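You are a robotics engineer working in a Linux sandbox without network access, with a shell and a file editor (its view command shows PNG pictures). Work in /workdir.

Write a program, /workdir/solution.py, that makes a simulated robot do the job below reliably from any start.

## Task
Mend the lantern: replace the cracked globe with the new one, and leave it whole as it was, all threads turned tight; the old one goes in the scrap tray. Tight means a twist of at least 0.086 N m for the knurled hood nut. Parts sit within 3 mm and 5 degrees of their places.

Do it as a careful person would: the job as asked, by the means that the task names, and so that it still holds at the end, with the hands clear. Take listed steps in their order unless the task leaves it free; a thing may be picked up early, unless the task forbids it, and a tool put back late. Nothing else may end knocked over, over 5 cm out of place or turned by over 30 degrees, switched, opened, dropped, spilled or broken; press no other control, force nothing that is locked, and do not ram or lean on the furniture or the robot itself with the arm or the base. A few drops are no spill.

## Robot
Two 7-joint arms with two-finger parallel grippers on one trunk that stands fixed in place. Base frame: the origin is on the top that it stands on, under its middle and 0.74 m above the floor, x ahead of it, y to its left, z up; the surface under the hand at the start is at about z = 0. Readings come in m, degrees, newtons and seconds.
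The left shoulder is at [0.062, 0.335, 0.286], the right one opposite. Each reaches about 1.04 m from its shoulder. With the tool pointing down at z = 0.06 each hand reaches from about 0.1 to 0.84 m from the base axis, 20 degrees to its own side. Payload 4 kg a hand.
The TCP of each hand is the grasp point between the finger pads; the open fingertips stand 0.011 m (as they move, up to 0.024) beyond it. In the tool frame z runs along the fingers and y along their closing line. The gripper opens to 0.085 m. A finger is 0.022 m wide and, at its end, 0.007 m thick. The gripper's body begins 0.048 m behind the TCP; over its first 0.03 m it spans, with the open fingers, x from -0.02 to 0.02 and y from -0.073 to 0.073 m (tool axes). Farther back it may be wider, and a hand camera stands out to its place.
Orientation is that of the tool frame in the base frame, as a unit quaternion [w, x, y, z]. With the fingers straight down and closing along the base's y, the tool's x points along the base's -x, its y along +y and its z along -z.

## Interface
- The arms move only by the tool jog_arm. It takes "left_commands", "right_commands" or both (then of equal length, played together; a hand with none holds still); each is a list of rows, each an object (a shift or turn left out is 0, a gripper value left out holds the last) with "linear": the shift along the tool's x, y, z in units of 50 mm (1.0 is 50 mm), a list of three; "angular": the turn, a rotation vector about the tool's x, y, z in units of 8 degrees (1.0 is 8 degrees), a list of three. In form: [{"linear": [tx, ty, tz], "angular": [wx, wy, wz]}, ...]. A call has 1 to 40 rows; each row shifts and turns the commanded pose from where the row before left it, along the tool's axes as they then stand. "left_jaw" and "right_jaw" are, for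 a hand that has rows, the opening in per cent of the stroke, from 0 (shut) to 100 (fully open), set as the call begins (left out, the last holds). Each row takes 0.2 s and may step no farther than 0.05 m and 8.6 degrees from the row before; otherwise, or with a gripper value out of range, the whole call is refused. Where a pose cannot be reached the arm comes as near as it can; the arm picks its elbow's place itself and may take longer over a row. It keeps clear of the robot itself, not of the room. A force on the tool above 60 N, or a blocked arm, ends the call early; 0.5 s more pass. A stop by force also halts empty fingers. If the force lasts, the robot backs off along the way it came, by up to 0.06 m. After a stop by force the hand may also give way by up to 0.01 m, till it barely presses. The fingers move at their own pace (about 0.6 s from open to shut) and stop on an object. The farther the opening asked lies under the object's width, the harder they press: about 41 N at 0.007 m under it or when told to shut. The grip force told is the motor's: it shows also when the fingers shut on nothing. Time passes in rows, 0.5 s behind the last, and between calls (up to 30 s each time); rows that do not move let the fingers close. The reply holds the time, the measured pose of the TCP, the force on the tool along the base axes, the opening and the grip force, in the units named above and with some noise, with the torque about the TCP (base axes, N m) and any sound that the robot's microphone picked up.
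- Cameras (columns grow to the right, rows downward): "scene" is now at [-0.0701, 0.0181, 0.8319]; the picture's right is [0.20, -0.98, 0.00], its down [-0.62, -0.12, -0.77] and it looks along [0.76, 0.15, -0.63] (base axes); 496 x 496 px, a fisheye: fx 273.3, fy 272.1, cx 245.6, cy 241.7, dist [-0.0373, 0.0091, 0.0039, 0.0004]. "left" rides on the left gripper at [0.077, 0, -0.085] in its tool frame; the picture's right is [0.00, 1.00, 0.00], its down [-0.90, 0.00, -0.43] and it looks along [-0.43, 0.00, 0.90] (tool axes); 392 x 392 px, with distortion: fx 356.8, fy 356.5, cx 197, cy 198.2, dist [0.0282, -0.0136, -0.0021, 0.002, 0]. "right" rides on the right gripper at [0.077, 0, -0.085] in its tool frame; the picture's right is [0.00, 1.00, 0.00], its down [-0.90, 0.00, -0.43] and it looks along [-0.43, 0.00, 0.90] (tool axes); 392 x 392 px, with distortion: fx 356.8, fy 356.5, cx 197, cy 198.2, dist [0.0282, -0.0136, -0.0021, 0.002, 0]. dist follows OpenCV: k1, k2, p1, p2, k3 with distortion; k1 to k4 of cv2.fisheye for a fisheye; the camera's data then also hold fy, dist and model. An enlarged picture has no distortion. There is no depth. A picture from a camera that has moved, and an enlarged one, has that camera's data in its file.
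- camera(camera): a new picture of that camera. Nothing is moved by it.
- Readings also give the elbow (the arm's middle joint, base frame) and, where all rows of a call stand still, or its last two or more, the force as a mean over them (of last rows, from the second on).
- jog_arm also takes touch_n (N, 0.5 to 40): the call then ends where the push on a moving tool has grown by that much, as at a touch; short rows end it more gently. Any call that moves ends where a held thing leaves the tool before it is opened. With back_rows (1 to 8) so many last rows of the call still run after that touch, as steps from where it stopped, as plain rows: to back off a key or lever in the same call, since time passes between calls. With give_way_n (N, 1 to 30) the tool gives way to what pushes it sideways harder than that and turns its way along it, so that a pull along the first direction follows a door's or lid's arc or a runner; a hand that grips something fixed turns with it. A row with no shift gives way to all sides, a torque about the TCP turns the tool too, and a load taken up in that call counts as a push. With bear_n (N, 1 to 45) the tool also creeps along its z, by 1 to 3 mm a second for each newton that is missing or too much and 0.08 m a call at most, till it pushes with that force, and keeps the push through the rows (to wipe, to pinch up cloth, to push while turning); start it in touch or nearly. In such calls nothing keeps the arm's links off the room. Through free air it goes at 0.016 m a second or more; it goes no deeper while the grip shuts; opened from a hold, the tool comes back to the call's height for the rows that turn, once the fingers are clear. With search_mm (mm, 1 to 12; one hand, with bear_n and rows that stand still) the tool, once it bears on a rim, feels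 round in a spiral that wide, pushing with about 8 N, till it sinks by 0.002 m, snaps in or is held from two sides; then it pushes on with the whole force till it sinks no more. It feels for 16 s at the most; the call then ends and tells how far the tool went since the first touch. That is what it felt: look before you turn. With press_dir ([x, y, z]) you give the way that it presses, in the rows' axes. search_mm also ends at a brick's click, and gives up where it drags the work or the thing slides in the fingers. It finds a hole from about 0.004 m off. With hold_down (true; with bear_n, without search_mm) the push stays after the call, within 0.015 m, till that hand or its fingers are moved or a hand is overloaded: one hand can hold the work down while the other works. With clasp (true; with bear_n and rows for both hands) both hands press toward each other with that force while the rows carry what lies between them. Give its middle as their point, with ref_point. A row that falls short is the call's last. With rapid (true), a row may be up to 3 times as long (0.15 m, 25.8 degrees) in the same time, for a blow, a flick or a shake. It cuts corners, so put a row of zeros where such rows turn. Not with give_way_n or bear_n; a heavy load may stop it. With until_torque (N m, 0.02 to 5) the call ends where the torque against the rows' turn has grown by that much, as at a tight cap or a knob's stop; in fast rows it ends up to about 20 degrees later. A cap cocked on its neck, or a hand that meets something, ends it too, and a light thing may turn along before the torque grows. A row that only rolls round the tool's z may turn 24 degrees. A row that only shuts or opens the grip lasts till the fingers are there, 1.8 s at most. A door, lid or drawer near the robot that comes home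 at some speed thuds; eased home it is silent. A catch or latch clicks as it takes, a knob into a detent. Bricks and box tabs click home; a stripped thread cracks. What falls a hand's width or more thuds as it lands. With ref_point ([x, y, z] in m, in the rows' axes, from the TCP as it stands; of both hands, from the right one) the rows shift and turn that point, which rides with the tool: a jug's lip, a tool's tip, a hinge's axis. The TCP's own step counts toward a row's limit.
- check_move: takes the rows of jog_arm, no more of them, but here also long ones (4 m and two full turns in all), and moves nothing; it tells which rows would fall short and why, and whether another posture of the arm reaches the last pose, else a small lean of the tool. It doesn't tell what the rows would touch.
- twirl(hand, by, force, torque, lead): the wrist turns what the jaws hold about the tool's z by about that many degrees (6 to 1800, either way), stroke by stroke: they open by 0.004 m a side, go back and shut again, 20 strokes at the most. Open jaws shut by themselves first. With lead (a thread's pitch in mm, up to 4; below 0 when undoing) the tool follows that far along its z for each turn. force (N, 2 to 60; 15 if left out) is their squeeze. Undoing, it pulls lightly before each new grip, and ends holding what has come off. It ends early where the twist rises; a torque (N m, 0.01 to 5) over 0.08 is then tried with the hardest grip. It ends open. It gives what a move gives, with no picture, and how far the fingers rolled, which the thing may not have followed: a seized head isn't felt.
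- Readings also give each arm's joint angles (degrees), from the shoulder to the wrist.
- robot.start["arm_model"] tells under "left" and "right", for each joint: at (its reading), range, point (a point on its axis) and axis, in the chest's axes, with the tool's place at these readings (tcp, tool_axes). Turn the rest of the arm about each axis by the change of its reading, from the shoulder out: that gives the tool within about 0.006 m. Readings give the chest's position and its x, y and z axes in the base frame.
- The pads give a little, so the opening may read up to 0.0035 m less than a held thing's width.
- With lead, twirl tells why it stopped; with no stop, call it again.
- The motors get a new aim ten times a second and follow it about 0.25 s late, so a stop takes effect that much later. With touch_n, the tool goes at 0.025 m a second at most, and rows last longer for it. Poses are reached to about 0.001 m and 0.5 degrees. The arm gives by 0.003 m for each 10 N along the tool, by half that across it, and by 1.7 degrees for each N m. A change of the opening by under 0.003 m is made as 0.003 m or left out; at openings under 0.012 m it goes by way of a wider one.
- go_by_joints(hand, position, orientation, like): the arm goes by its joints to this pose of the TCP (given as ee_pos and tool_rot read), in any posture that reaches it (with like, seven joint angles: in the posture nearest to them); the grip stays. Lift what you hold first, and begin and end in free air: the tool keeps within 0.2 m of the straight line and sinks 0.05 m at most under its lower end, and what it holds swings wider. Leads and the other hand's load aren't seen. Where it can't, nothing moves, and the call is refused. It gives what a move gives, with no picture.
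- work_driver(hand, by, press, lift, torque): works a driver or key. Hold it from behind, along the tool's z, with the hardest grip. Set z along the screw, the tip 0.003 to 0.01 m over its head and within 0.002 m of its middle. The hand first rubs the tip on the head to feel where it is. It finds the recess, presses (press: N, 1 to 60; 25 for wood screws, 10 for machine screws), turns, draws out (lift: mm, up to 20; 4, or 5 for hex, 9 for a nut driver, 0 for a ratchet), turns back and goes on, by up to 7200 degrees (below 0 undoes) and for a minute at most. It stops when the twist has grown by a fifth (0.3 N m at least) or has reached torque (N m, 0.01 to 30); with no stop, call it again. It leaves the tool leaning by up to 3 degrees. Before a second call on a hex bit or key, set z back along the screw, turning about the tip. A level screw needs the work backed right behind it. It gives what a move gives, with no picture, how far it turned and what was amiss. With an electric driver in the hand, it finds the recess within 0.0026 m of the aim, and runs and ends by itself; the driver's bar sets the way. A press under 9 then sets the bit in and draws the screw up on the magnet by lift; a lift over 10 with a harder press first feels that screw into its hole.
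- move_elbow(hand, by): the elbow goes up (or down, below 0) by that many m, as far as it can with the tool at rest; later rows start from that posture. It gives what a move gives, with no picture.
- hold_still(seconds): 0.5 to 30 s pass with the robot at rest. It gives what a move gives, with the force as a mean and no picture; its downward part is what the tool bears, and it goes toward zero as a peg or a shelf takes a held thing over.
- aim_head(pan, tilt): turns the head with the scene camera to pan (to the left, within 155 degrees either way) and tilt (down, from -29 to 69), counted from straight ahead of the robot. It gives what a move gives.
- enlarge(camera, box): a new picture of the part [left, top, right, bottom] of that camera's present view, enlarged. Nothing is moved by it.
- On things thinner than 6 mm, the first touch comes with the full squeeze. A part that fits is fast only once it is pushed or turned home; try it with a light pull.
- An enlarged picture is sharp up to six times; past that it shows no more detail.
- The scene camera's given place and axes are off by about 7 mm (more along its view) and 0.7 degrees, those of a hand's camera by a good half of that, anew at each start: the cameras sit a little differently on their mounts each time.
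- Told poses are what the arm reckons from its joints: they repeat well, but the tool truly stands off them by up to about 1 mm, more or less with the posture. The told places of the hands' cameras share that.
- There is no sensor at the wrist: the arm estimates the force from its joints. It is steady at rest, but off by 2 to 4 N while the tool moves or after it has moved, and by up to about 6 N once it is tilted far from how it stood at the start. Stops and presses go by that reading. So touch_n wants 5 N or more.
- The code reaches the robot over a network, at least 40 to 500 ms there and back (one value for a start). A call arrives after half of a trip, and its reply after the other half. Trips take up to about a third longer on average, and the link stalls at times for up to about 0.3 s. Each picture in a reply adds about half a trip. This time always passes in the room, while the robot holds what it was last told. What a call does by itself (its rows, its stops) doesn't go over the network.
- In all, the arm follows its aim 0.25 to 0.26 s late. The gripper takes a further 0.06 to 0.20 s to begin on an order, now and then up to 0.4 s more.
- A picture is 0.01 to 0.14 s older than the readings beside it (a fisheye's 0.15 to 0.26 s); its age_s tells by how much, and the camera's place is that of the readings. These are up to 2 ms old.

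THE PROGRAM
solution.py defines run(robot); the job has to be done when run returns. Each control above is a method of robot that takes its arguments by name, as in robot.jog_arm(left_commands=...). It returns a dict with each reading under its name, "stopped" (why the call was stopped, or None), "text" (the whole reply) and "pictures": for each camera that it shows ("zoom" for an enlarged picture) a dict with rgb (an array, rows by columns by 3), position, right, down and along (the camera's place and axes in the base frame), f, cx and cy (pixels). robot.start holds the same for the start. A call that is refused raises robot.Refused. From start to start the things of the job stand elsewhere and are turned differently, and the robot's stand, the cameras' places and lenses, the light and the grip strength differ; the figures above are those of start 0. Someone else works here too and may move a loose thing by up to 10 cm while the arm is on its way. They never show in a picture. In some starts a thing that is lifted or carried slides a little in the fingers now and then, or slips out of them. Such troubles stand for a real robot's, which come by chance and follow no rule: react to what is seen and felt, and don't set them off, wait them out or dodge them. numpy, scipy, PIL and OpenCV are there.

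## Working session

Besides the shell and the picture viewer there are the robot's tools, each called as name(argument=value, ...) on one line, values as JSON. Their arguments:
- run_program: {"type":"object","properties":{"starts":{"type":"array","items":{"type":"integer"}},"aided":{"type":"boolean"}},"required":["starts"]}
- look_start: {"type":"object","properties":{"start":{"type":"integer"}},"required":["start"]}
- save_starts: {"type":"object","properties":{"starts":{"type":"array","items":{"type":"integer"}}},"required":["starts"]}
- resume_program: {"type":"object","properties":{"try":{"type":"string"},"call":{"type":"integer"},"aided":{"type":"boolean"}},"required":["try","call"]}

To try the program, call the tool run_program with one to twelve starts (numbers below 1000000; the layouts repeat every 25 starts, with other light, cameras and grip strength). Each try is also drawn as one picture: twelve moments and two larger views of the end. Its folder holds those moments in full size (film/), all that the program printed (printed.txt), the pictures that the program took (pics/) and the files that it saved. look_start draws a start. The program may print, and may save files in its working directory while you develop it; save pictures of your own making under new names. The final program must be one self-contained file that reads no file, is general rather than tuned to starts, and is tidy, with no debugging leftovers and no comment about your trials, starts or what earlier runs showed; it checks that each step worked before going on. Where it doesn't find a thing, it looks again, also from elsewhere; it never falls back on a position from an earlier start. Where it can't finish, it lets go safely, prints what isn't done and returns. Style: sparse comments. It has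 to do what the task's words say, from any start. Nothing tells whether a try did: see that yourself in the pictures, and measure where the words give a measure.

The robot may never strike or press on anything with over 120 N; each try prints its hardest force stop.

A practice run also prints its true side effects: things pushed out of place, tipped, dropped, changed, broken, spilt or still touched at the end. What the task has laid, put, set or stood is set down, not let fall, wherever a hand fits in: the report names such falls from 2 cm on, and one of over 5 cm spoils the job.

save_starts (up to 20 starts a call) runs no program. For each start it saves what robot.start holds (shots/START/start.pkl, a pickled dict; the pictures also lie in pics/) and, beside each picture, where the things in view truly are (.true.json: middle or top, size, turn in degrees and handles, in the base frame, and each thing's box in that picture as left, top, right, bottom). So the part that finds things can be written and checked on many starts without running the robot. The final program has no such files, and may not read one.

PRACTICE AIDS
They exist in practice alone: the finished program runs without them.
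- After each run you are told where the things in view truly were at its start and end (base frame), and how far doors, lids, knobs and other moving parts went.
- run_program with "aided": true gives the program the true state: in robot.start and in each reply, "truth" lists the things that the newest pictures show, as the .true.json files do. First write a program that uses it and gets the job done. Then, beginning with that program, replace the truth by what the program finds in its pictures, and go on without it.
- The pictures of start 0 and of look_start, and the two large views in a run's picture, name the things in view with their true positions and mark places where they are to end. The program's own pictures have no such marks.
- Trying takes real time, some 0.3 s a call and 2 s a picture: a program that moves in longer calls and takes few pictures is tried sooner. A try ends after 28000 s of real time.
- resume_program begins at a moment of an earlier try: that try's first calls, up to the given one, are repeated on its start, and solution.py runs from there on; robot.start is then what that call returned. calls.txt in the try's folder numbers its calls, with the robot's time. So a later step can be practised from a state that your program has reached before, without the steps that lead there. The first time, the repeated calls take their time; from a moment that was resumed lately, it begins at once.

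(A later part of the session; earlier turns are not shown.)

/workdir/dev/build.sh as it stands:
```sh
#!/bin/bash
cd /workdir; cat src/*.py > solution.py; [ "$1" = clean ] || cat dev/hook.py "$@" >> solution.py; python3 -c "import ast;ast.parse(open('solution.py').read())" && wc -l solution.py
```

```bash
cd /workdir && sed -n 371,730p src/60_job.py; cat dev/hook.py
```

```text
    def travel(self, goal, **options):
        sag = arm_shape(self.hand, self.pose())[0][-2, 2] - self.reading("elbow")[2]
        if sag > 0.04:
            self.do("move_elbow", hand=self.hand, by=float(sag))
        stopped = self.follow(self.room.path(self.hand, self.pose(), goal, self.load), **options)
        if stopped:
            raise Trouble(stopped)

    def withdraw(self):
        """Takes the hand up and back, out of the head's view."""
        if self.hand:
            way = -SIDE[self.hand] * READY[0]
            point = at(SHOULDER[self.hand] + 0.385 * unit(way), 0.42)
            self.travel(make_poses(point, way, self.pose()[4] if self.load else 0))

    def use(self, hand):
        if hand == self.hand:
            return
        if self.hand:
            self.withdraw()
            self.posture(self.hand, PARKED)
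        self.hand = hand
        if hand:
            self.posture(hand, READY)

    def reach_for(self, part, start, pose):
        self.settle(start, 0.001)
        if self.feel(pose, 0.005) > 0.003:
            raise Trouble(f"the fingers met something over the {part.name}")

    def come_to(self, part, pose):
        """Brings the open fingers round the part and makes sure that it is still there."""
        site, lean = part.site, pose[4]
        self.travel(self.above(part, site, pose)[0], opening=part.opening)
        if site == "lantern":
            self.locate(self.burner, 0.015)
            place = self.room.place_of(part)
            found = self.see(part.rings, place, 0.006, "xyz" if part is self.nut else "xy")
            place = place if found is None else found
        else:
            self.locate(part, 0.035)
            place = part.place
        pose = np.r_[place + part.grasp(lean) * UP, pose[3:]]
        self.reach_for(part, self.above(part, site, pose)[0], pose)
        found = self.see(part.rings, place, 0.005) if lean >= -10 else place
        if found is None and site != "lantern":
            raise Trouble(f"the {part.name} is not between the fingers")
        pose = shifted(pose, 0 if found is None else found - place)
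        self.settle(pose, 0.0006)
        return pose

    def close_on(self, part):
        self.grip(part.shut)
        if not self.holds(part):
            self.grip(part.opening)
            part.site, part.place = "lost", self.room.place_of(part)
            raise Trouble(f"the fingers missed the {part.name}")

    def lift(self, part, lean, goal):
        """Takes up the gripped part, which stands upright when the hand has that lean."""
        self.load, self.grip_lean, self.grip_turn = part, lean, goal[3]
        part.site, part.astray, self.trying, self.failed = "hand", False, None, []
        self.move(goal, 0.012)
        self.check_load()

    def pick(self, part, hand, lean):
        self.use(hand)
        self.trying = self.taking(part, hand, lean)[1]
        if part is self.nut and part.site == "lantern":
            self.unscrew()
        else:
            self.come_to(part, self.trying)
            self.close_on(part)
        self.lift(part, lean, self.above(part, part.site, np.r_[self.pose()[:4], lean])[1])

    def set_down(self, pose):
        if self.feel(pose, 0.004, 0.009) > 0.009:
            if self.room.tray.within(pose[:3], TRAY_SIZE) < 0:
                self.room.clutter.append((*pose[:2], 0.03, 0.03))
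            raise Trouble(f"something is in the way of the {self.load.name}")

    def line_up(self, place):
        """The pose that would bring the held part upright to that place."""
        for _ in range(3):
            self.check_load()
            found, slope = self.see_held()
            pose = self.pose()
            if not slope:
                break
            self.move(pose + [0, 0, 0, 0, slope])
        return shifted(pose, place - found)

    def put(self, part, site, place):
        liked = self.grip_turn - part.turned
        pose = self.grips(part, site, place[None], self.hand, self.grip_lean, liked)[1][0]
        if part is self.nut and site == "lantern":
            pose[3] = self.stroke(self.hand)[1]
        self.travel(self.above(part, site, pose)[1])
        if site == "lantern":
            place = self.seat(part)
        else:
            pose = self.line_up(place)
            self.move(np.r_[pose[:2], self.pose()[2], pose[3:]])
            self.set_down(pose)
        self.check_load()
        pose = self.pose()
        part.site, part.place, part.turned = site, place, wrap(part.turned + pose[3] - self.grip_turn)
        self.load = None
        if part is self.nut and site == "lantern":
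            return
        self.grip(min(part.opening, part.width + 0.02))
        self.move(self.above(part, site, pose)[0], 0.015)
        if site != "lantern":
            self.locate(part, 0.008)
        elif not self.inspect(part) or part.astray:
            raise Trouble(f"the {part.name} does not sit right")

    def seat(self, part):
        """Lowers the held part over the rod to its seat."""
        high = self.pose()[2]
        for nudge in [0 * UP, 0 * UP, *circle(0.0012, 0, 4), *circle(0.0024, 0, 6)]:
            self.locate(self.burner, 0.015)
            place = at(self.burner.place, NUT_STARTS if part is self.nut else part.seat)
            pose = self.line_up(place + nudge)
            self.settle(np.r_[pose[:2], min(high, pose[2] - place[2] + ROD_TOP + 0.006), pose[3:]])
            if self.feel(pose, 0.003, 0.004) < (0.0017 if part is self.nut else 0.0025):
                return place
            self.move(np.r_[self.pose()[:2], high, pose[3:]], 0.012)
        raise Trouble(f"the {part.name} does not go onto its seat")

    def back_off(self):
        """Clears the hand from whatever it was at, and takes stock of its load."""
        if not self.hand:
            return
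        pose = self.pose()
        if self.trying is not None:
            self.failed, self.trying = self.failed + [self.trying], None
        if self.load and not self.holds(self.load):
            self.load.site, self.load.place, self.load.may_have_fallen = "lost", pose[:3], True
            self.load = None
        if not self.load:
            self.grip(min(0.085, max(self.reading("finger_gap") + 0.01, 0.06)))
        over_lantern = np.linalg.norm((pose[:3] - self.burner.place)[:2]) < 0.07 and abs(pose[4]) < 12
        rise = 0.255 - pose[2] if over_lantern else min(0.14 - pose[2], HOVER)
        if rise > 0.005:
            self.follow(self.steps(pose, shifted(pose, rise * UP) if self.load else drawn_back(pose, rise), 0.012))

    def bring(self, part, goal):
        for _ in range(8):
            self.recover(self.burner)
            self.recover(part)
            if part.site == goal and not part.astray and (goal == "tray" or part.top[2] > 0):
                return
            if part.top[2] <= 0:
                self.tip(part)
                continue
            if goal == "tray":
                self.locate_tray()
            hand, lean, site, place = self.route(part, goal)
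            if self.load is not part:
                self.pick(part, hand, lean)
            self.put(part, site, place)
        raise Trouble(f"the {part.name} does not get to the {goal}")

    # ---- parts that have fallen over

    def fallen_grips(self, part, lean):
        """The poses of that lean which take a fallen part, by the lean at which it would then stand upright."""
        if part.top[2] < 0:
            point = part.place + (part.height - TIPPING_DEPTH) * UP
            return {lean + 180: make_poses(point, np.arange(0, 360, 10), lean)}
        tops = np.array([part.top] if part.upended else [part.top, -part.top])
        points = part.place + (part.height / 2 - TIPPING_DEPTH) * tops + (part.radius + 0.003) * UP
        return {lean + 90: make_poses(points, heading(tops), lean), lean - 90: make_poses(points, heading(-tops), lean)}

    def tipping(self, part, hand, upright):
        """The cost and pose of setting a fallen part down as near upright as can be, with room to go on."""
        spots, against = self.goals(part, "table")
        options = []
        for lean in TIPPING_LEANS:
            slope = wrap(upright - lean)
            if slope % 90 == 0 and (slope > -180 or part.top[2] < 0):
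                points = spots + (part.radius + 0.003 if slope % 180 else part.height - TIPPING_DEPTH) * UP
                poses = make_poses(points, bearing(hand, spots), lean)
                next_grips = make_poses(points, bearing(hand, spots), {0: 0, 90: -32}.get(slope, 58))
                now, then = (self.grip_cost(part, "table", hand, p) for p in (poses, next_grips))
                cost = now + then.clip(0, 2) + against
                options.append((cost.min() + abs(slope) / 45, poses[cost.argmin()]))
        return least(options)

    def pick_fallen(self, part):
        options = []
        for hand, lean in itertools.product(SIDE, TIPPING_LEANS):
            for upright, poses in self.fallen_grips(part, lean).items():
                cost = self.grip_cost(part, part.site, hand, poses) + 0.4 * (hand != self.hand)
                if cost.min() < BLOCKED / 3:
                    total = cost.min() + self.tipping(part, hand, upright)[0]
                    options.append((total, hand, upright, poses[cost.argmin()]))
        if least(options)[0] >= BLOCKED / 3:
            part.site = "lost"
            raise Trouble(f"no hand can stand the {part.name} up")
        _, hand, upright, pose = least(options)
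        self.use(hand)
        self.trying = pose
        self.travel(drawn_back(pose, HOVER), opening=part.opening)
        share, found, top = self.sighting(part, part.place, part.top, self.look, self.freedom())
        if share > SURE_FALLEN and abs(top @ part.top) > 0.95:
            pose = shifted(pose, found - part.place)
        self.reach_for(part, drawn_back(pose, HOVER), pose)
        self.close_on(part)
        self.lift(part, upright, shifted(pose, HOVER * UP))

    def tip(self, part):
        """Turns a fallen part a quarter toward upright or, failing that, moves it to where there is room for it."""
        if self.load is not part:
            self.pick_fallen(part)
        pose = self.tipping(part, self.hand, self.grip_lean)[1]
        self.travel(shifted(pose, HOVER * UP))
        self.set_down(pose)
        part.site, part.place, self.load = "lost", at(pose, 0), None
        self.grip(part.opening)
        self.move(drawn_back(self.pose(), HOVER), 0.015)

    # ---- the nut

    def centre_on_nut(self, place, turn, within):
        place = at(place, np.clip(place[2], self.nut.seat, NUT_STARTS))
        self.settle(make_poses(place + self.nut.grasp(0) * UP, turn, 0), within)
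        return place

    def regrip_nut(self, turn):
        """Turns the open fingers back and centres them on the nut; gives its height over its seat."""
        self.roll_to(turn)
        place = self.centre_on_nut(self.pose()[:3] - self.nut.grasp(0) * UP, turn, 0.003)
        found = self.see(NUT, place, 0.005, "xyz")
        if found is None:
            self.nut.site, self.nut.place = "lost", place
            raise Trouble("the nut is not between the fingers")
        self.centre_on_nut(found, turn, 0.0008)
        return found[2] - self.nut.seat

    def come_to_nut(self, turn):
        pose = self.come_to(self.nut, make_poses(self.room.place_of(self.nut) + self.nut.grasp(0) * UP, turn, 0))
        return pose[2] - self.nut.grasp(0) - self.nut.seat

    def wrench(self, step, count, **options):
        """Turns the nut while bearing down on it, so that the lantern does not turn along."""
        return self.jog([{}] * 3 + [{"angular": [0.0, 0.0, step / 8]}] * count, bear_n=10, **options)

    def unscrew(self):
        low, high = self.stroke(self.hand)
        height = self.come_to_nut(low)
        if height < 0.002:
            self.grip(self.nut.shut)
            self.wrench(-4, 11)
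            self.grip(self.nut.width + 0.014)
            height = self.regrip_nut(low)
        near_end = height > NUT_STARTS - self.nut.seat - 0.0025
        if near_end:
            self.regrip_nut(low + 60)
        for _ in range(int(4000 / (high - low))):
            if near_end:  # a nut at rest at the very end of its thread locks: it needs a run-up
                self.grip(self.nut.shut)
                self.roll_to(low)
            self.do("twirl", hand=self.hand, by=low - high + 10, force=20, lead=-PITCH)
            if self.holds(self.nut):
                return
            near_end = height > NUT_STARTS - self.nut.seat - 0.0025
            height = self.regrip_nut(low + 60 * near_end)
        raise Trouble("the nut does not come off")

    def tighten(self):
        """Turns on a little; the nut is tight if the twist stops it and twice more lets it go no farther."""
        self.grip(self.nut.shut)
        turns = [self.pose()[3]]
        while len(turns) < 8 and self.wrench(2, 16, until_torque=TWIST) and self.holds(self.nut):
            turns.append(self.pose()[3])
            if len(turns) > 3 and wrap(turns[-3] - turns[-1]) < 9:
                return True
        self.grip(self.nut.width + 0.014)
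        return False

    def fasten(self):
        self.bring(self.nut, "lantern")
        low, high = self.stroke(self.hand)
        if not self.holds(self.nut):
            self.come_to_nut(high)
        for _ in range(int(4000 / (high - low)) + 4):
            self.do("twirl", hand=self.hand, by=high - low - 10, force=20, lead=PITCH, torque=0.06)
            if self.regrip_nut(high) < 0.002:
                self.tight = self.tighten()
                if self.tight:
                    return self.back_off()
                self.regrip_nut(high)
        self.nut.place, self.nut.astray = self.room.place_of(self.nut), True
        raise Trouble("the nut does not go tight")

    # ---- the whole

    def insist(self, step, *arguments):
        for left in range(6, -1, -1):
            try:
                return step(*arguments)
            except Trouble as trouble:
                self.back_off()
                if not left or isinstance(trouble, Missing):
                    raise
                print("trying again:", trouble)

    def check_scrap(self):
        self.use(None)
        self.locate_tray()
        if self.old.site == "tray":
            sighting = self.sighting(self.old, self.old.place, self.old.top, self.zoom_down)
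            if not self.believe(self.old, [sighting], SURE):
                self.old.site = "lost"
        self.bring(self.old, "tray")
        self.use(None)

    def mend(self):
        self.survey()
        self.insist(self.calibrate_camera)
        self.insist(self.recover, self.new)
        for part in (self.nut, self.hood, self.guard):
            self.insist(self.bring, part, "table")
        self.insist(self.bring, self.old, "tray")
        for part in (self.new, self.guard, self.hood):
            self.insist(self.bring, part, "lantern")
        self.insist(self.fasten)
        self.insist(self.check_scrap)

    def give_up(self):
        """Sets down what is held, takes the hand away and tells what is not done."""
        try:
            if self.load:
                self.bring(self.load, "table")
            self.use(None)
        except Trouble as trouble:
            print("could not clear the hand away:", trouble)
        for part in self.parts:
            goal = "tray" if part is self.old else "lantern"
            if part.site != goal or part.astray:
                print(f"not done: the {part.name} is not in its place at the {goal}")
        if not self.tight:
            print("not done: the nut has not been turned tight")


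def run(robot):
    job = Job(robot)
    try:
        job.mend()
    except Trouble as trouble:
        print("giving up:", trouble)
        job.give_up()


# ================= development logging (not part of the solution)
import pickle, traceback, time as _time
LOG = open('log.txt', 'w'); SHOTS = []; TRUTH = {}
KEY = {'lantern burner': 'B', 'new globe': 'N', 'globe guard': 'G', 'lantern hood': 'H', 'knurled hood nut': 'K', 'cracked globe': 'O', 'scrap tray': 'T', 'lantern leaflet': 'F'}
def _f(x, n=4):
    if isinstance(x, Part): return x.name
    if isinstance(x, np.ndarray) and x.size < 8: return str(np.round(x, n).tolist())
    if isinstance(x, (float, np.floating)): return str(round(float(x), n))
    if isinstance(x, (list, tuple)):
        if len(x) and isinstance(x[0], Tube): return 'TUBE%.0f' % heading(x[0].top)
        if len(x) and isinstance(x[0], Ring): return next((k for k in ('BASE', 'HOOD', 'NUT', 'GUARD', 'GLASS', 'SOOTY', 'UPENDED_GUARD') if globals().get(k) is x), 'rings')
        return '(' + ', '.join(_f(y, n) for y in x[:8]) + ')'
    if isinstance(x, (str, int, bool, type(None), np.bool_, np.integer)): return str(x)
    return type(x).__name__
def log(*a): print(*a, file=LOG, flush=True)
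def _watch(cls, name, before=False):
    fn = getattr(cls, name)
    def wrapped(self, *a, **k):
        if before: log('>>', name, _f(a))
        out = fn(self, *a, **k)
        if not before: log('  =', name, _f(a), '->', _f(out))
        return out
    setattr(cls, name, wrapped)
for n in ('bring', 'pick', 'put', 'search', 'back_off', 'unscrew', 'fasten', 'check_scrap', 'use', 'tip', 'pick_fallen', 'lift'):
    if hasattr(Job, n): _watch(Job, n, True)
for n in ('see', 'see_held', 'route', 'feel', 'stroke', 'sighting', 'inspect', 'tighten', 'regrip_nut'):
    if hasattr(Job, n): _watch(Job, n)
_find = find_rings
def find_rings(view, rings, places, *a, **k):
    out = _find(view, rings, places, *a, **k)
    log('   fit', _f(rings), _f(out[0]), 'share %.2f' % out[2])
    if SHOTS and SHOTS[-1]['pic'] is view.pic: SHOTS[-1].setdefault('fits', []).append((_f(rings), out[0], out[2], places.mean(0)))
    return out
_ft = find_tray
def find_tray(*a):
    out = _ft(*a); log('   TRAY %.2f' % out[0], _f(out[1].middle), out[1].angle); return out
_cal = calibrate
def calibrate(*a):
    out = _cal(*a); log('   CAL', _f(out)); return out
_do = Arms.do
def do(self, control, **k):
    if self.now['time'] > 1500: raise RuntimeError('dev time cap')
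    reply = _do(self, control, **k); h = self.hand or 'left'; r = self.now
    if control not in ('camera', 'enlarge'):
        rows = k.get(h + '_commands')
        extra = {a: b for a, b in k.items() if not a.endswith('_commands') and a not in ('position', 'orientation', 'like')}
        tail = [l[:150] for l in reply['text'].split('\n') if any(w in l for w in ('sound', 'heard', 'reach', 'short', 'stroke', 'stopped', 'rolled'))]
        pose = self.pose() if self.hand else np.zeros(5)
        elbow = np.linalg.norm(arm_shape(h, pose)[0][-2] - r[h + '_elbow']) if self.hand else 0
        log('%.1f' % r['time'], control[:5], len(rows or []), _f(list(extra.items()), 2) if extra else '', _f(pose[:3]), _f(pose[3:], 1), 'F', r[h + '_ft_force'], 'Tz', r[h + '_ft_torque'][2],
            'g', r[h + '_finger_gap'], r[h + '_grip_force'], 'j', [round(j) for j in r[h + '_joint angles']], 'el %.2f' % elbow, tail or '')
    else:
        pic = next(iter(reply['pictures'].values()))
        SHOTS.append(dict(pic=pic, cam=k['camera'], time=r['time'], truth=reply.get('truth'), mount=self.mounts.get(self.hand), pose=self.pose() if self.hand else None,
                          load=self.load and self.load.name, sites={p.name: p.site for p in self.parts}))
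        log('  pic', len(SHOTS) - 1, k['camera'])
    ch = []
    for t in reply.get('truth') or []:
        if 'centre' in t and 'size' in t and t['name'] in KEY:
            v = (tuple(t['centre']), t.get('yaw'), t.get('tilt'))
            if TRUTH.get(t['name']) != v and control in ('camera', 'enlarge'): TRUTH[t['name']] = v; ch.append(f"{KEY[t['name']]}{list(v[0])} y{v[1]} t{v[2]}")
    if ch: log('   TRUE', '; '.join(ch))
    return reply
Arms.do = do
_print = print
def print(*a, **k):
    _print(*a, **k)
    if 'file' not in k: _print('!!', *a, file=LOG, flush=True)
_run = run
def run(robot):
    try: _run(robot)
    except Exception:
        log(traceback.format_exc()); print(traceback.format_exc()[-500:])
    finally:
        for s in SHOTS: s['pic'] = dict(s['pic'], rgb=cv2.imencode('.jpg', s['pic']['rgb'], [cv2.IMWRITE_JPEG_QUALITY, 98, cv2.IMWRITE_JPEG_SAMPLING_FACTOR, cv2.IMWRITE_JPEG_SAMPLING_FACTOR_444])[1])
        pickle.dump(SHOTS, open('shots.pkl', 'wb'))
```

```bash
cd /workdir && dev/build.sh clean && grep -n -i -E "open\(|pickle|truth|debug|start [0-9]|trial|log\.txt" solution.py; python3 -m pyflakes solution.py 2>&1 | head; awk 'length>120' solution.py | wc -l; grep -n "#" solution.py; cp solution.py dev/final_candidate_1.py; md5sum solution.py; df -h /workdir | tail -1
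```

```text
1508 solution.py
python3.13: No module named pyflakes
0
51:# ---------------------------------------------------------------- pictures
131:# ---------------------------------------------------------------- the room, from the head camera
272:# ---------------------------------------------------------------- round things, by their edges
449:# ---------------------------------------------------------------- reach and clearance
450:# A pose is (x, y, z, turn, lean): the hand camera stands toward turn, and the fingers lean that way.
588:        tilts = abs(a[4] - b[4]) > 25  # rolling and tilting at once would flip the wrist
645:# ---------------------------------------------------------------- the arms and their cameras
784:# ---------------------------------------------------------------- the job
819:    # ---- finding things
1001:        if self.grip_lean < -10:  # its rim is then out of the picture
1042:    # ---- planning
1153:    # ---- moving things
1319:    # ---- parts that have fallen over
1378:    # ---- the nut
1416:            if near_end:  # a nut at rest at the very end of its thread locks: it needs a run-up
1452:    # ---- the whole
4f6867a7d919a468dd60ad5a36344c6f  solution.py
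/dev/vda        252G  4.5G   77G   6% /
```

run_program(starts=[1000,1027,1054,1081,1108,1135,1162,1189,1216,1243,1270,1297], aided=false)

```text
start 1000: the program ran to its end; ended at 728 s after 269 calls; force stops 0; side effects: none; picture: runs/037_start1000/film.png
truly, at the start (base frame, m): lantern burner middle [0.404, 0.038, 0.089], turned -91.0 degrees; new globe middle [0.413, 0.283, 0.033], turned 56.0 degrees; globe guard middle [0.404, 0.038, 0.11], turned -91.0 degrees; lantern hood middle [0.404, 0.038, 0.155], turned -91.0 degrees; knurled hood nut middle [0.404, 0.038, 0.175], turned -91.0 degrees; cracked globe middle [0.404, 0.038, 0.109], turned -91.0 degrees; scrap tray top [0.36, -0.27, 0.004], turned -90.0 degrees
truly, at the end (base frame, m): lantern burner middle [0.404, 0.038, 0.089], turned -91.0 degrees; new globe middle [0.403, 0.038, 0.109], turned 57.0 degrees; globe guard middle [0.404, 0.038, 0.11], turned -90.0 degrees; lantern hood middle [0.404, 0.038, 0.155], turned -90.0 degrees; knurled hood nut middle [0.404, 0.038, 0.175], turned 89.0 degrees; cracked globe middle [0.364, -0.276, 0.037], turned -88.0 degrees; scrap tray top [0.36, -0.27, 0.004], turned -90.0 degrees
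truly, parts that move: starch caddy lid turns from 0 (shut) to 105 (open) degrees: -0 at the start, -0 to -0 on the way, -0 at the end

start 1027: the program ran to its end; ended at 727 s after 284 calls; force stops 0; side effects: none; picture: runs/037_start1027/film.png
truly, at the start (base frame, m): lantern burner middle [0.417, 0.054, 0.089], turned 44.0 degrees; new globe middle [0.254, -0.088, 0.033], turned -116.0 degrees; globe guard middle [0.417, 0.054, 0.11], turned 44.0 degrees; lantern hood middle [0.417, 0.054, 0.155], turned 44.0 degrees; knurled hood nut middle [0.417, 0.054, 0.175], turned 44.0 degrees; cracked globe middle [0.417, 0.054, 0.109], turned 44.0 degrees; scrap tray top [0.72, 0.01, 0.004], turned 0.0 degrees; lantern leaflet middle [0.563, 0.312, 0.133], turned 5.0 degrees
truly, at the end (base frame, m): lantern burner middle [0.417, 0.053, 0.089], turned 42.0 degrees; new globe middle [0.418, 0.054, 0.109], turned -117.0 degrees; globe guard middle [0.418, 0.055, 0.11], turned 42.0 degrees; lantern hood middle [0.418, 0.054, 0.155], turned 42.0 degrees; knurled hood nut middle [0.417, 0.053, 0.175], turned -42.0 degrees; cracked globe middle [0.732, 0.038, 0.037], turned 43.0 degrees; scrap tray top [0.72, 0.01, 0.004], turned 0.0 degrees
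truly, parts that move: starch caddy lid turns from 0 (shut) to 105 (open) degrees: -0 at the start, -0 to -0 on the way, -0 at the end
trying again: the lantern stands elsewhere

start 1054: the program ran to its end; ended at 769 s after 296 calls; force stops 0; side effects: none; picture: runs/037_start1054/film.png
truly, at the start (base frame, m): lantern burner middle [0.308, 0.053, 0.089], turned -145.0 degrees; new globe middle [0.313, 0.228, 0.033], turned 92.0 degrees; globe guard middle [0.308, 0.053, 0.11], turned -145.0 degrees; lantern hood middle [0.308, 0.053, 0.155], turned -145.0 degrees; knurled hood nut middle [0.308, 0.053, 0.175], turned -145.0 degrees; cracked globe middle [0.308, 0.053, 0.109], turned -145.0 degrees; scrap tray top [0.36, -0.27, 0.004], turned -90.0 degrees; lantern leaflet middle [0.593, -0.116, 0.133], turned -108.0 degrees; scrap tray middle [0.36, -0.27, 0.013], turned -90.0 degrees
truly, at the end (base frame, m): lantern burner middle [0.307, 0.053, 0.089], turned -147.0 degrees; new globe middle [0.308, 0.053, 0.109], turned 90.0 degrees; globe guard middle [0.307, 0.054, 0.11], turned -147.0 degrees; lantern hood middle [0.307, 0.053, 0.155], turned -146.0 degrees; knurled hood nut middle [0.307, 0.053, 0.175], turned 113.0 degrees; cracked globe middle [0.351, -0.276, 0.037], turned -145.0 degrees; scrap tray top [0.36, -0.27, 0.004], turned -90.0 degrees
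truly, parts that move: starch caddy lid turns from 0 (shut) to 105 (open) degrees: -0 at the start, -0 to -0 on the way, -0 at the end

start 1081: the program ran to its end; ended at 822 s after 297 calls; force stops 0; side effects: none; picture: runs/037_start1081/film.png
truly, at the start (base frame, m): lantern burner middle [0.302, 0.157, 0.089], turned -121.0 degrees; new globe middle [0.242, 0.313, 0.033], turned 162.0 degrees; globe guard middle [0.302, 0.157, 0.11], turned -121.0 degrees; lantern hood middle [0.302, 0.157, 0.155], turned -121.0 degrees; knurled hood nut middle [0.302, 0.157, 0.175], turned -121.0 degrees; cracked globe middle [0.302, 0.157, 0.109], turned -121.0 degrees; scrap tray top [0.064, -0.163, 0.004], turned -135.0 degrees; lantern leaflet middle [0.509, -0.064, 0.133], turned -132.0 degrees
truly, at the end (base frame, m): lantern burner middle [0.302, 0.157, 0.089], turned -122.0 degrees; new globe middle [0.302, 0.157, 0.109], turned 161.0 degrees; globe guard middle [0.302, 0.157, 0.11], turned -122.0 degrees; lantern hood middle [0.302, 0.158, 0.155], turned -122.0 degrees; knurled hood nut middle [0.302, 0.157, 0.175], turned -167.0 degrees; cracked globe middle [0.064, -0.156, 0.037], turned -141.0 degrees; scrap tray top [0.064, -0.163, 0.004], turned -135.0 degrees

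start 1108: the program ran to its end; ended at 860 s after 301 calls; force stops 0; side effects: none; picture: runs/037_start1108/film.png
truly, at the start (base frame, m): lantern burner middle [0.683, 0.056, 0.089], turned -172.0 degrees; new globe middle [0.876, 0.07, 0.033], turned 134.0 degrees; globe guard middle [0.683, 0.056, 0.11], turned -172.0 degrees; lantern hood middle [0.683, 0.056, 0.155], turned -172.0 degrees; knurled hood nut middle [0.683, 0.056, 0.175], turned -172.0 degrees; cracked globe middle [0.683, 0.056, 0.109], turned -172.0 degrees; scrap tray top [0.23, -0.01, 0.004], turned -180.0 degrees; lantern leaflet middle [0.504, -0.278, 0.133], turned 164.0 degrees; scrap tray middle [0.23, -0.01, 0.013], turned -180.0 degrees
truly, at the end (base frame, m): lantern burner middle [0.684, 0.054, 0.089], turned 25.0 degrees; new globe middle [0.684, 0.054, 0.109], turned 130.0 degrees; globe guard middle [0.685, 0.053, 0.11], turned 26.0 degrees; lantern hood middle [0.684, 0.054, 0.155], turned 18.0 degrees; knurled hood nut middle [0.684, 0.054, 0.175], turned -167.0 degrees; cracked globe middle [0.238, -0.018, 0.037], turned -18.0 degrees; scrap tray top [0.23, -0.01, 0.004], turned -180.0 degrees
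truly, parts that move: starch caddy lid turns from 0 (shut) to 105 (open) degrees: -0 at the start, -0 to -0 on the way, -0 at the end

start 1135: the program ran to its end; ended at 762 s after 299 calls; force stops 0; side effects: none; picture: runs/037_start1135/film.png
truly, at the start (base frame, m): lantern burner middle [0.503, 0.06, 0.089], turned 138.0 degrees; new globe middle [0.892, 0.014, 0.033], turned -104.0 degrees; globe guard middle [0.503, 0.06, 0.11], turned 138.0 degrees; lantern hood middle [0.503, 0.06, 0.155], turned 138.0 degrees; knurled hood nut middle [0.503, 0.06, 0.175], turned 138.0 degrees; cracked globe middle [0.503, 0.06, 0.109], turned 138.0 degrees; scrap tray top [0.18, -0.01, 0.004], turned -180.0 degrees; lantern leaflet middle [0.526, -0.194, 0.133], turned -174.0 degrees; scrap tray middle [0.18, -0.01, 0.013], turned -180.0 degrees
truly, at the end (base frame, m): lantern burner middle [0.503, 0.06, 0.089], turned 137.0 degrees; new globe middle [0.503, 0.06, 0.109], turned -104.0 degrees; globe guard middle [0.504, 0.061, 0.11], turned 137.0 degrees; lantern hood middle [0.503, 0.06, 0.155], turned 138.0 degrees; knurled hood nut middle [0.503, 0.06, 0.175], turned 120.0 degrees; cracked globe middle [0.177, -0.006, 0.037], turned 138.0 degrees; scrap tray top [0.18, -0.01, 0.004], turned -180.0 degrees
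truly, parts that move: starch caddy lid turns from 0 (shut) to 105 (open) degrees: -0 at the start, -0 to -0 on the way, -0 at the end

start 1162: the program ran to its end; ended at 775 s after 303 calls; force stops 0; side effects: none; picture: runs/037_start1162/film.png
truly, at the start (base frame, m): lantern burner middle [0.682, 0.144, 0.089], turned -143.0 degrees; new globe middle [0.928, -0.041, 0.033], turned -84.0 degrees; globe guard middle [0.682, 0.144, 0.11], turned -143.0 degrees; lantern hood middle [0.682, 0.144, 0.155], turned -143.0 degrees; knurled hood nut middle [0.682, 0.144, 0.175], turned -143.0 degrees; cracked globe middle [0.682, 0.144, 0.109], turned -143.0 degrees; scrap tray top [0.18, -0.01, 0.004], turned -180.0 degrees; lantern leaflet middle [0.507, -0.27, 0.133], turned 178.0 degrees; scrap tray middle [0.18, -0.01, 0.013], turned -180.0 degrees
truly, at the end (base frame, m): lantern burner middle [0.683, 0.144, 0.089], turned -143.0 degrees; new globe middle [0.683, 0.144, 0.109], turned -86.0 degrees; globe guard middle [0.683, 0.144, 0.11], turned -149.0 degrees; lantern hood middle [0.683, 0.144, 0.155], turned -149.0 degrees; knurled hood nut middle [0.683, 0.144, 0.175], turned 110.0 degrees; cracked globe middle [0.171, -0.018, 0.037], turned -143.0 degrees; scrap tray top [0.18, -0.01, 0.004], turned 180.0 degrees
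truly, parts that move: starch caddy lid turns from 0 (shut) to 105 (open) degrees: -0 at the start, -0 to -0 on the way, -0 at the end
trying again: stopped in row 9 (left hand): the held thing left the tool; the commanded pose is now the measured one

start 1189: the program ran to its end; ended at 690 s after 272 calls; force stops 0; side effects: none; picture: runs/037_start1189/film.png
truly, at the start (base frame, m): lantern burner middle [0.243, 0.055, 0.089], turned -132.0 degrees; new globe middle [0.259, 0.307, 0.033], turned 83.0 degrees; globe guard middle [0.243, 0.055, 0.11], turned -132.0 degrees; lantern hood middle [0.243, 0.055, 0.155], turned -132.0 degrees; knurled hood nut middle [0.243, 0.055, 0.175], turned -132.0 degrees; cracked globe middle [0.243, 0.055, 0.109], turned -132.0 degrees; scrap tray top [0.31, -0.32, 0.004], turned -90.0 degrees; lantern leaflet middle [0.557, 0.039, 0.133], turned -104.0 degrees; scrap tray middle [0.31, -0.32, 0.013], turned -90.0 degrees
truly, at the end (base frame, m): lantern burner middle [0.243, 0.055, 0.089], turned -133.0 degrees; new globe middle [0.244, 0.055, 0.109], turned 82.0 degrees; globe guard middle [0.244, 0.054, 0.11], turned -133.0 degrees; lantern hood middle [0.243, 0.056, 0.155], turned -129.0 degrees; knurled hood nut middle [0.243, 0.055, 0.175], turned -74.0 degrees; cracked globe middle [0.309, -0.322, 0.037], turned -131.0 degrees; scrap tray top [0.31, -0.32, 0.004], turned -90.0 degrees
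truly, parts that move: starch caddy lid turns from 0 (shut) to 105 (open) degrees: -0 at the start, -0 to -0 on the way, -0 at the end

start 1216: the program ran to its end; ended at 786 s after 291 calls; force stops 0; side effects: none; picture: runs/037_start1216/film.png
truly, at the start (base frame, m): lantern burner middle [0.177, 0.166, 0.089], turned -99.0 degrees; new globe middle [0.335, 0.355, 0.033], turned -132.0 degrees; globe guard middle [0.177, 0.166, 0.11], turned -99.0 degrees; lantern hood middle [0.177, 0.166, 0.155], turned -99.0 degrees; knurled hood nut middle [0.177, 0.166, 0.175], turned -99.0 degrees; scrap tray top [0.36, -0.27, 0.004], turned -90.0 degrees; starch caddy lid middle [0.309, 0.613, 0.094], turned to -0.0 degrees (shut 0.0, open 105.0); lantern leaflet middle [0.627, -0.125, 0.133], turned -100.0 degrees; starch caddy middle [0.31, 0.61, 0.045], turned -167.0 degrees; scrap tray middle [0.36, -0.27, 0.013], turned -90.0 degrees
truly, at the end (base frame, m): lantern burner middle [0.179, 0.166, 0.089], turned -109.0 degrees; lantern hood middle [0.179, 0.165, 0.155], turned -105.0 degrees; knurled hood nut middle [0.179, 0.166, 0.175], turned -122.0 degrees; cracked globe middle [0.358, -0.268, 0.037], turned -99.0 degrees; scrap tray top [0.36, -0.27, 0.004], turned -90.0 degrees
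truly, parts that move: starch caddy lid turns from 0 (shut) to 105 (open) degrees: -0 at the start, -0 to -0 on the way, -0 at the end
trying again: the hood is not between the fingers
trying again: the hood is not where it was
trying again: stopped in row 5 (left hand): the held thing left the tool; the commanded pose is now the measured one

start 1243: the program ran to its end; ended at 715 s after 267 calls; force stops 0; side effects: none; picture: runs/037_start1243/film.png
truly, at the start (base frame, m): lantern burner middle [0.29, 0.238, 0.089], turned -69.0 degrees; new globe middle [0.404, 0.361, 0.033], turned 171.0 degrees; globe guard middle [0.29, 0.238, 0.11], turned -69.0 degrees; lantern hood middle [0.29, 0.238, 0.155], turned -69.0 degrees; knurled hood nut middle [0.29, 0.238, 0.175], turned -69.0 degrees; cracked globe middle [0.29, 0.238, 0.109], turned -69.0 degrees; scrap tray top [0.36, -0.27, 0.004], turned -90.0 degrees; starch caddy lid middle [0.309, 0.613, 0.094], turned to -0.0 degrees (shut 0.0, open 105.0); starch caddy middle [0.31, 0.61, 0.045], turned -167.0 degrees; lantern leaflet middle [0.644, -0.103, 0.133], turned -89.0 degrees
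truly, at the end (base frame, m): lantern burner middle [0.288, 0.24, 0.089], turned -69.0 degrees; new globe middle [0.288, 0.241, 0.109], turned 168.0 degrees; globe guard middle [0.289, 0.239, 0.11], turned -69.0 degrees; lantern hood middle [0.289, 0.24, 0.155], turned -73.0 degrees; knurled hood nut middle [0.288, 0.24, 0.175], turned -122.0 degrees; cracked globe middle [0.361, -0.273, 0.037], turned -69.0 degrees; scrap tray top [0.36, -0.27, 0.004], turned -90.0 degrees
truly, parts that move: starch caddy lid turns from 0 (shut) to 105 (open) degrees: -0 at the start, -0 to -0 on the way, -0 at the end

start 1270: the program ran to its end; ended at 8 s after 2 calls; force stops 0; side effects: none; picture: runs/037_start1270/film.png
truly, at the start (base frame, m): lantern burner middle [0.521, -0.057, 0.089], turned 166.0 degrees; new globe middle [0.478, 0.131, 0.033], turned 167.0 degrees; globe guard middle [0.521, -0.057, 0.11], turned 166.0 degrees; lantern hood middle [0.521, -0.057, 0.155], turned 166.0 degrees; knurled hood nut middle [0.521, -0.057, 0.175], turned 166.0 degrees; cracked globe middle [0.521, -0.057, 0.109], turned 166.0 degrees; scrap tray top [0.18, -0.01, 0.004], turned -180.0 degrees; lantern leaflet middle [0.512, -0.248, 0.133], turned 179.0 degrees; scrap tray middle [0.18, -0.01, 0.013], turned -180.0 degrees
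truly, at the end (base frame, m): lantern burner middle [0.521, -0.057, 0.089], turned 166.0 degrees; new globe middle [0.478, 0.131, 0.033], turned 167.0 degrees; globe guard middle [0.521, -0.057, 0.11], turned 166.0 degrees; lantern hood middle [0.521, -0.057, 0.155], turned 166.0 degrees; knurled hood nut middle [0.521, -0.057, 0.175], turned 166.0 degrees; cracked globe middle [0.521, -0.057, 0.109], turned 166.0 degrees; scrap tray top [0.18, -0.01, 0.004], turned -180.0 degrees; lantern leaflet middle [0.512, -0.248, 0.133], turned 179.0 degrees
giving up: go_by_joints was refused: it found no way there; nothing moved
not done: the cracked globe is not in its place at the tray
not done: the new globe is not in its place at the lantern
not done: the nut has not been turned tight

start 1297: the program ran to its end; ended at 796 s after 306 calls; force stops 0; side effects: none; picture: runs/037_start1297/film.png
truly, at the start (base frame, m): lantern burner middle [0.681, -0.123, 0.089], turned -158.0 degrees; new globe middle [0.858, -0.113, 0.033], turned 124.0 degrees; globe guard middle [0.681, -0.123, 0.11], turned -158.0 degrees; lantern hood middle [0.681, -0.123, 0.155], turned -158.0 degrees; knurled hood nut middle [0.681, -0.123, 0.175], turned -158.0 degrees; cracked globe middle [0.681, -0.123, 0.109], turned -158.0 degrees; scrap tray top [0.516, 0.056, 0.004], turned 25.0 degrees; lantern leaflet middle [0.338, -0.181, 0.133], turned 171.0 degrees; scrap tray middle [0.516, 0.056, 0.013], turned 25.0 degrees
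truly, at the end (base frame, m): lantern burner middle [0.681, -0.123, 0.089], turned -159.0 degrees; new globe middle [0.681, -0.123, 0.109], turned 124.0 degrees; globe guard middle [0.682, -0.123, 0.11], turned -159.0 degrees; lantern hood middle [0.681, -0.123, 0.155], turned -159.0 degrees; knurled hood nut middle [0.681, -0.123, 0.175], turned -113.0 degrees; cracked globe middle [0.516, 0.057, 0.037], turned -155.0 degrees; scrap tray top [0.516, 0.056, 0.004], turned 25.0 degrees
truly, parts that move: starch caddy lid turns from 0 (shut) to 105 (open) degrees: -0 at the start, -0 to -0 on the way, -0 at the end
```

```bash
cd /workdir && ls runs/037_start1270 runs/037_start1270/pics; cat runs/037_start1270/calls.txt | cut -c1-600; echo; cat runs/037_start1108/calls.txt | cut -c1-160 | sed -n 1,140p
```

```text
runs/037_start1270:
calls.txt
film
film.png
pics
printed.txt
solution.py

runs/037_start1270/pics:
000_left.json
000_left.png
000_right.json
000_right.png
000_scene.json
000_scene.png
1 7.8 s go_by_joints

1 8.5 s go_by_joints
2 16.5 s go_by_joints
3 18.2 s aim_head
4 18.4 s camera
5 21.0 s enlarge
6 21.8 s enlarge
7 22.6 s enlarge
8 23.4 s enlarge
9 24.3 s enlarge
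10 25.1 s enlarge
11 25.9 s enlarge
12 26.4 s enlarge
13 26.9 s enlarge
14 30.0 s go_by_joints
15 33.1 s jog_arm
16 33.4 s enlarge
17 34.7 s jog_arm
18 35.0 s enlarge
19 39.7 s jog_arm
20 40.0 s enlarge
21 47.8 s jog_arm
22 48.2 s enlarge
23 53.7 s jog_arm
24 54.0 s camera
25 54.6 s enlarge
26 55.1 s enlarge
27 60.9 s jog_arm
28 61.1 s enlarge
29 61.6 s enlarge
30 63.5 s jog_arm
31 63.8 s enlarge
32 65.1 s jog_arm
33 66.1 s jog_arm
34 67.1 s jog_arm
35 68.9 s jog_arm
36 72.5 s jog_arm
37 74.5 s jog_arm
38 76.5 s jog_arm
39 77.5 s jog_arm
40 77.9 s enlarge
41 79.1 s jog_arm
42 92.6 s twirl
43 99.4 s jog_arm
44 99.7 s enlarge
45 100.9 s jog_arm
46 102.0 s jog_arm
47 115.5 s twirl
48 122.4 s jog_arm
49 122.7 s enlarge
50 136.4 s twirl
51 143.4 s jog_arm
52 143.6 s enlarge
53 144.8 s jog_arm
54 158.3 s twirl
55 165.5 s jog_arm
56 165.9 s enlarge
57 167.1 s jog_arm
58 180.6 s twirl
59 187.3 s jog_arm
60 187.6 s enlarge
61 188.8 s jog_arm
62 202.3 s twirl
63 207.6 s jog_arm
64 207.9 s enlarge
65 209.1 s jog_arm
66 210.1 s jog_arm
67 211.7 s jog_arm
68 214.8 s jog_arm
69 228.9 s twirl
70 234.3 s jog_arm
71 234.6 s enlarge
72 236.5 s jog_arm
73 238.9 s jog_arm
74 252.1 s twirl
75 257.6 s jog_arm
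76 257.9 s enlarge
77 259.1 s jog_arm
78 260.8 s jog_arm
79 263.1 s jog_arm
80 276.4 s twirl
81 281.9 s jog_arm
82 282.2 s enlarge
83 283.4 s jog_arm
84 284.4 s jog_arm
85 285.6 s jog_arm
86 287.5 s jog_arm
87 289.9 s jog_arm
88 303.3 s twirl
89 308.7 s jog_arm
90 309.0 s enlarge
91 310.3 s jog_arm
92 312.0 s jog_arm
93 314.4 s jog_arm
94 335.2 s twirl
95 340.7 s jog_arm
96 340.9 s enlarge
97 342.9 s jog_arm
98 345.3 s jog_arm
99 356.1 s twirl
100 357.4 s jog_arm
101 362.5 s jog_arm
102 362.8 s enlarge
103 364.1 s jog_arm
104 369.8 s jog_arm
105 371.4 s jog_arm
106 373.2 s jog_arm
107 373.5 s enlarge
108 376.9 s jog_arm
109 377.1 s enlarge
110 377.6 s enlarge
111 378.7 s jog_arm
112 379.7 s jog_arm
113 382.7 s jog_arm
114 383.0 s enlarge
115 384.1 s jog_arm
116 385.9 s jog_arm
117 387.5 s jog_arm
118 391.1 s jog_arm
119 391.4 s enlarge
120 392.8 s jog_arm
121 397.5 s jog_arm
122 399.3 s jog_arm
123 401.1 s jog_arm
124 401.3 s enlarge
125 405.0 s jog_arm
126 405.3 s enlarge
127 405.8 s enlarge
128 406.9 s jog_arm
129 412.3 s jog_arm
130 412.6 s enlarge
131 413.8 s jog_arm
132 414.8 s jog_arm
133 415.8 s jog_arm
134 418.2 s jog_arm
135 421.0 s jog_arm
136 425.5 s jog_arm
137 425.8 s enlarge
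138 427.2 s jog_arm
139 431.6 s jog_arm
140 433.2 s jog_arm
```

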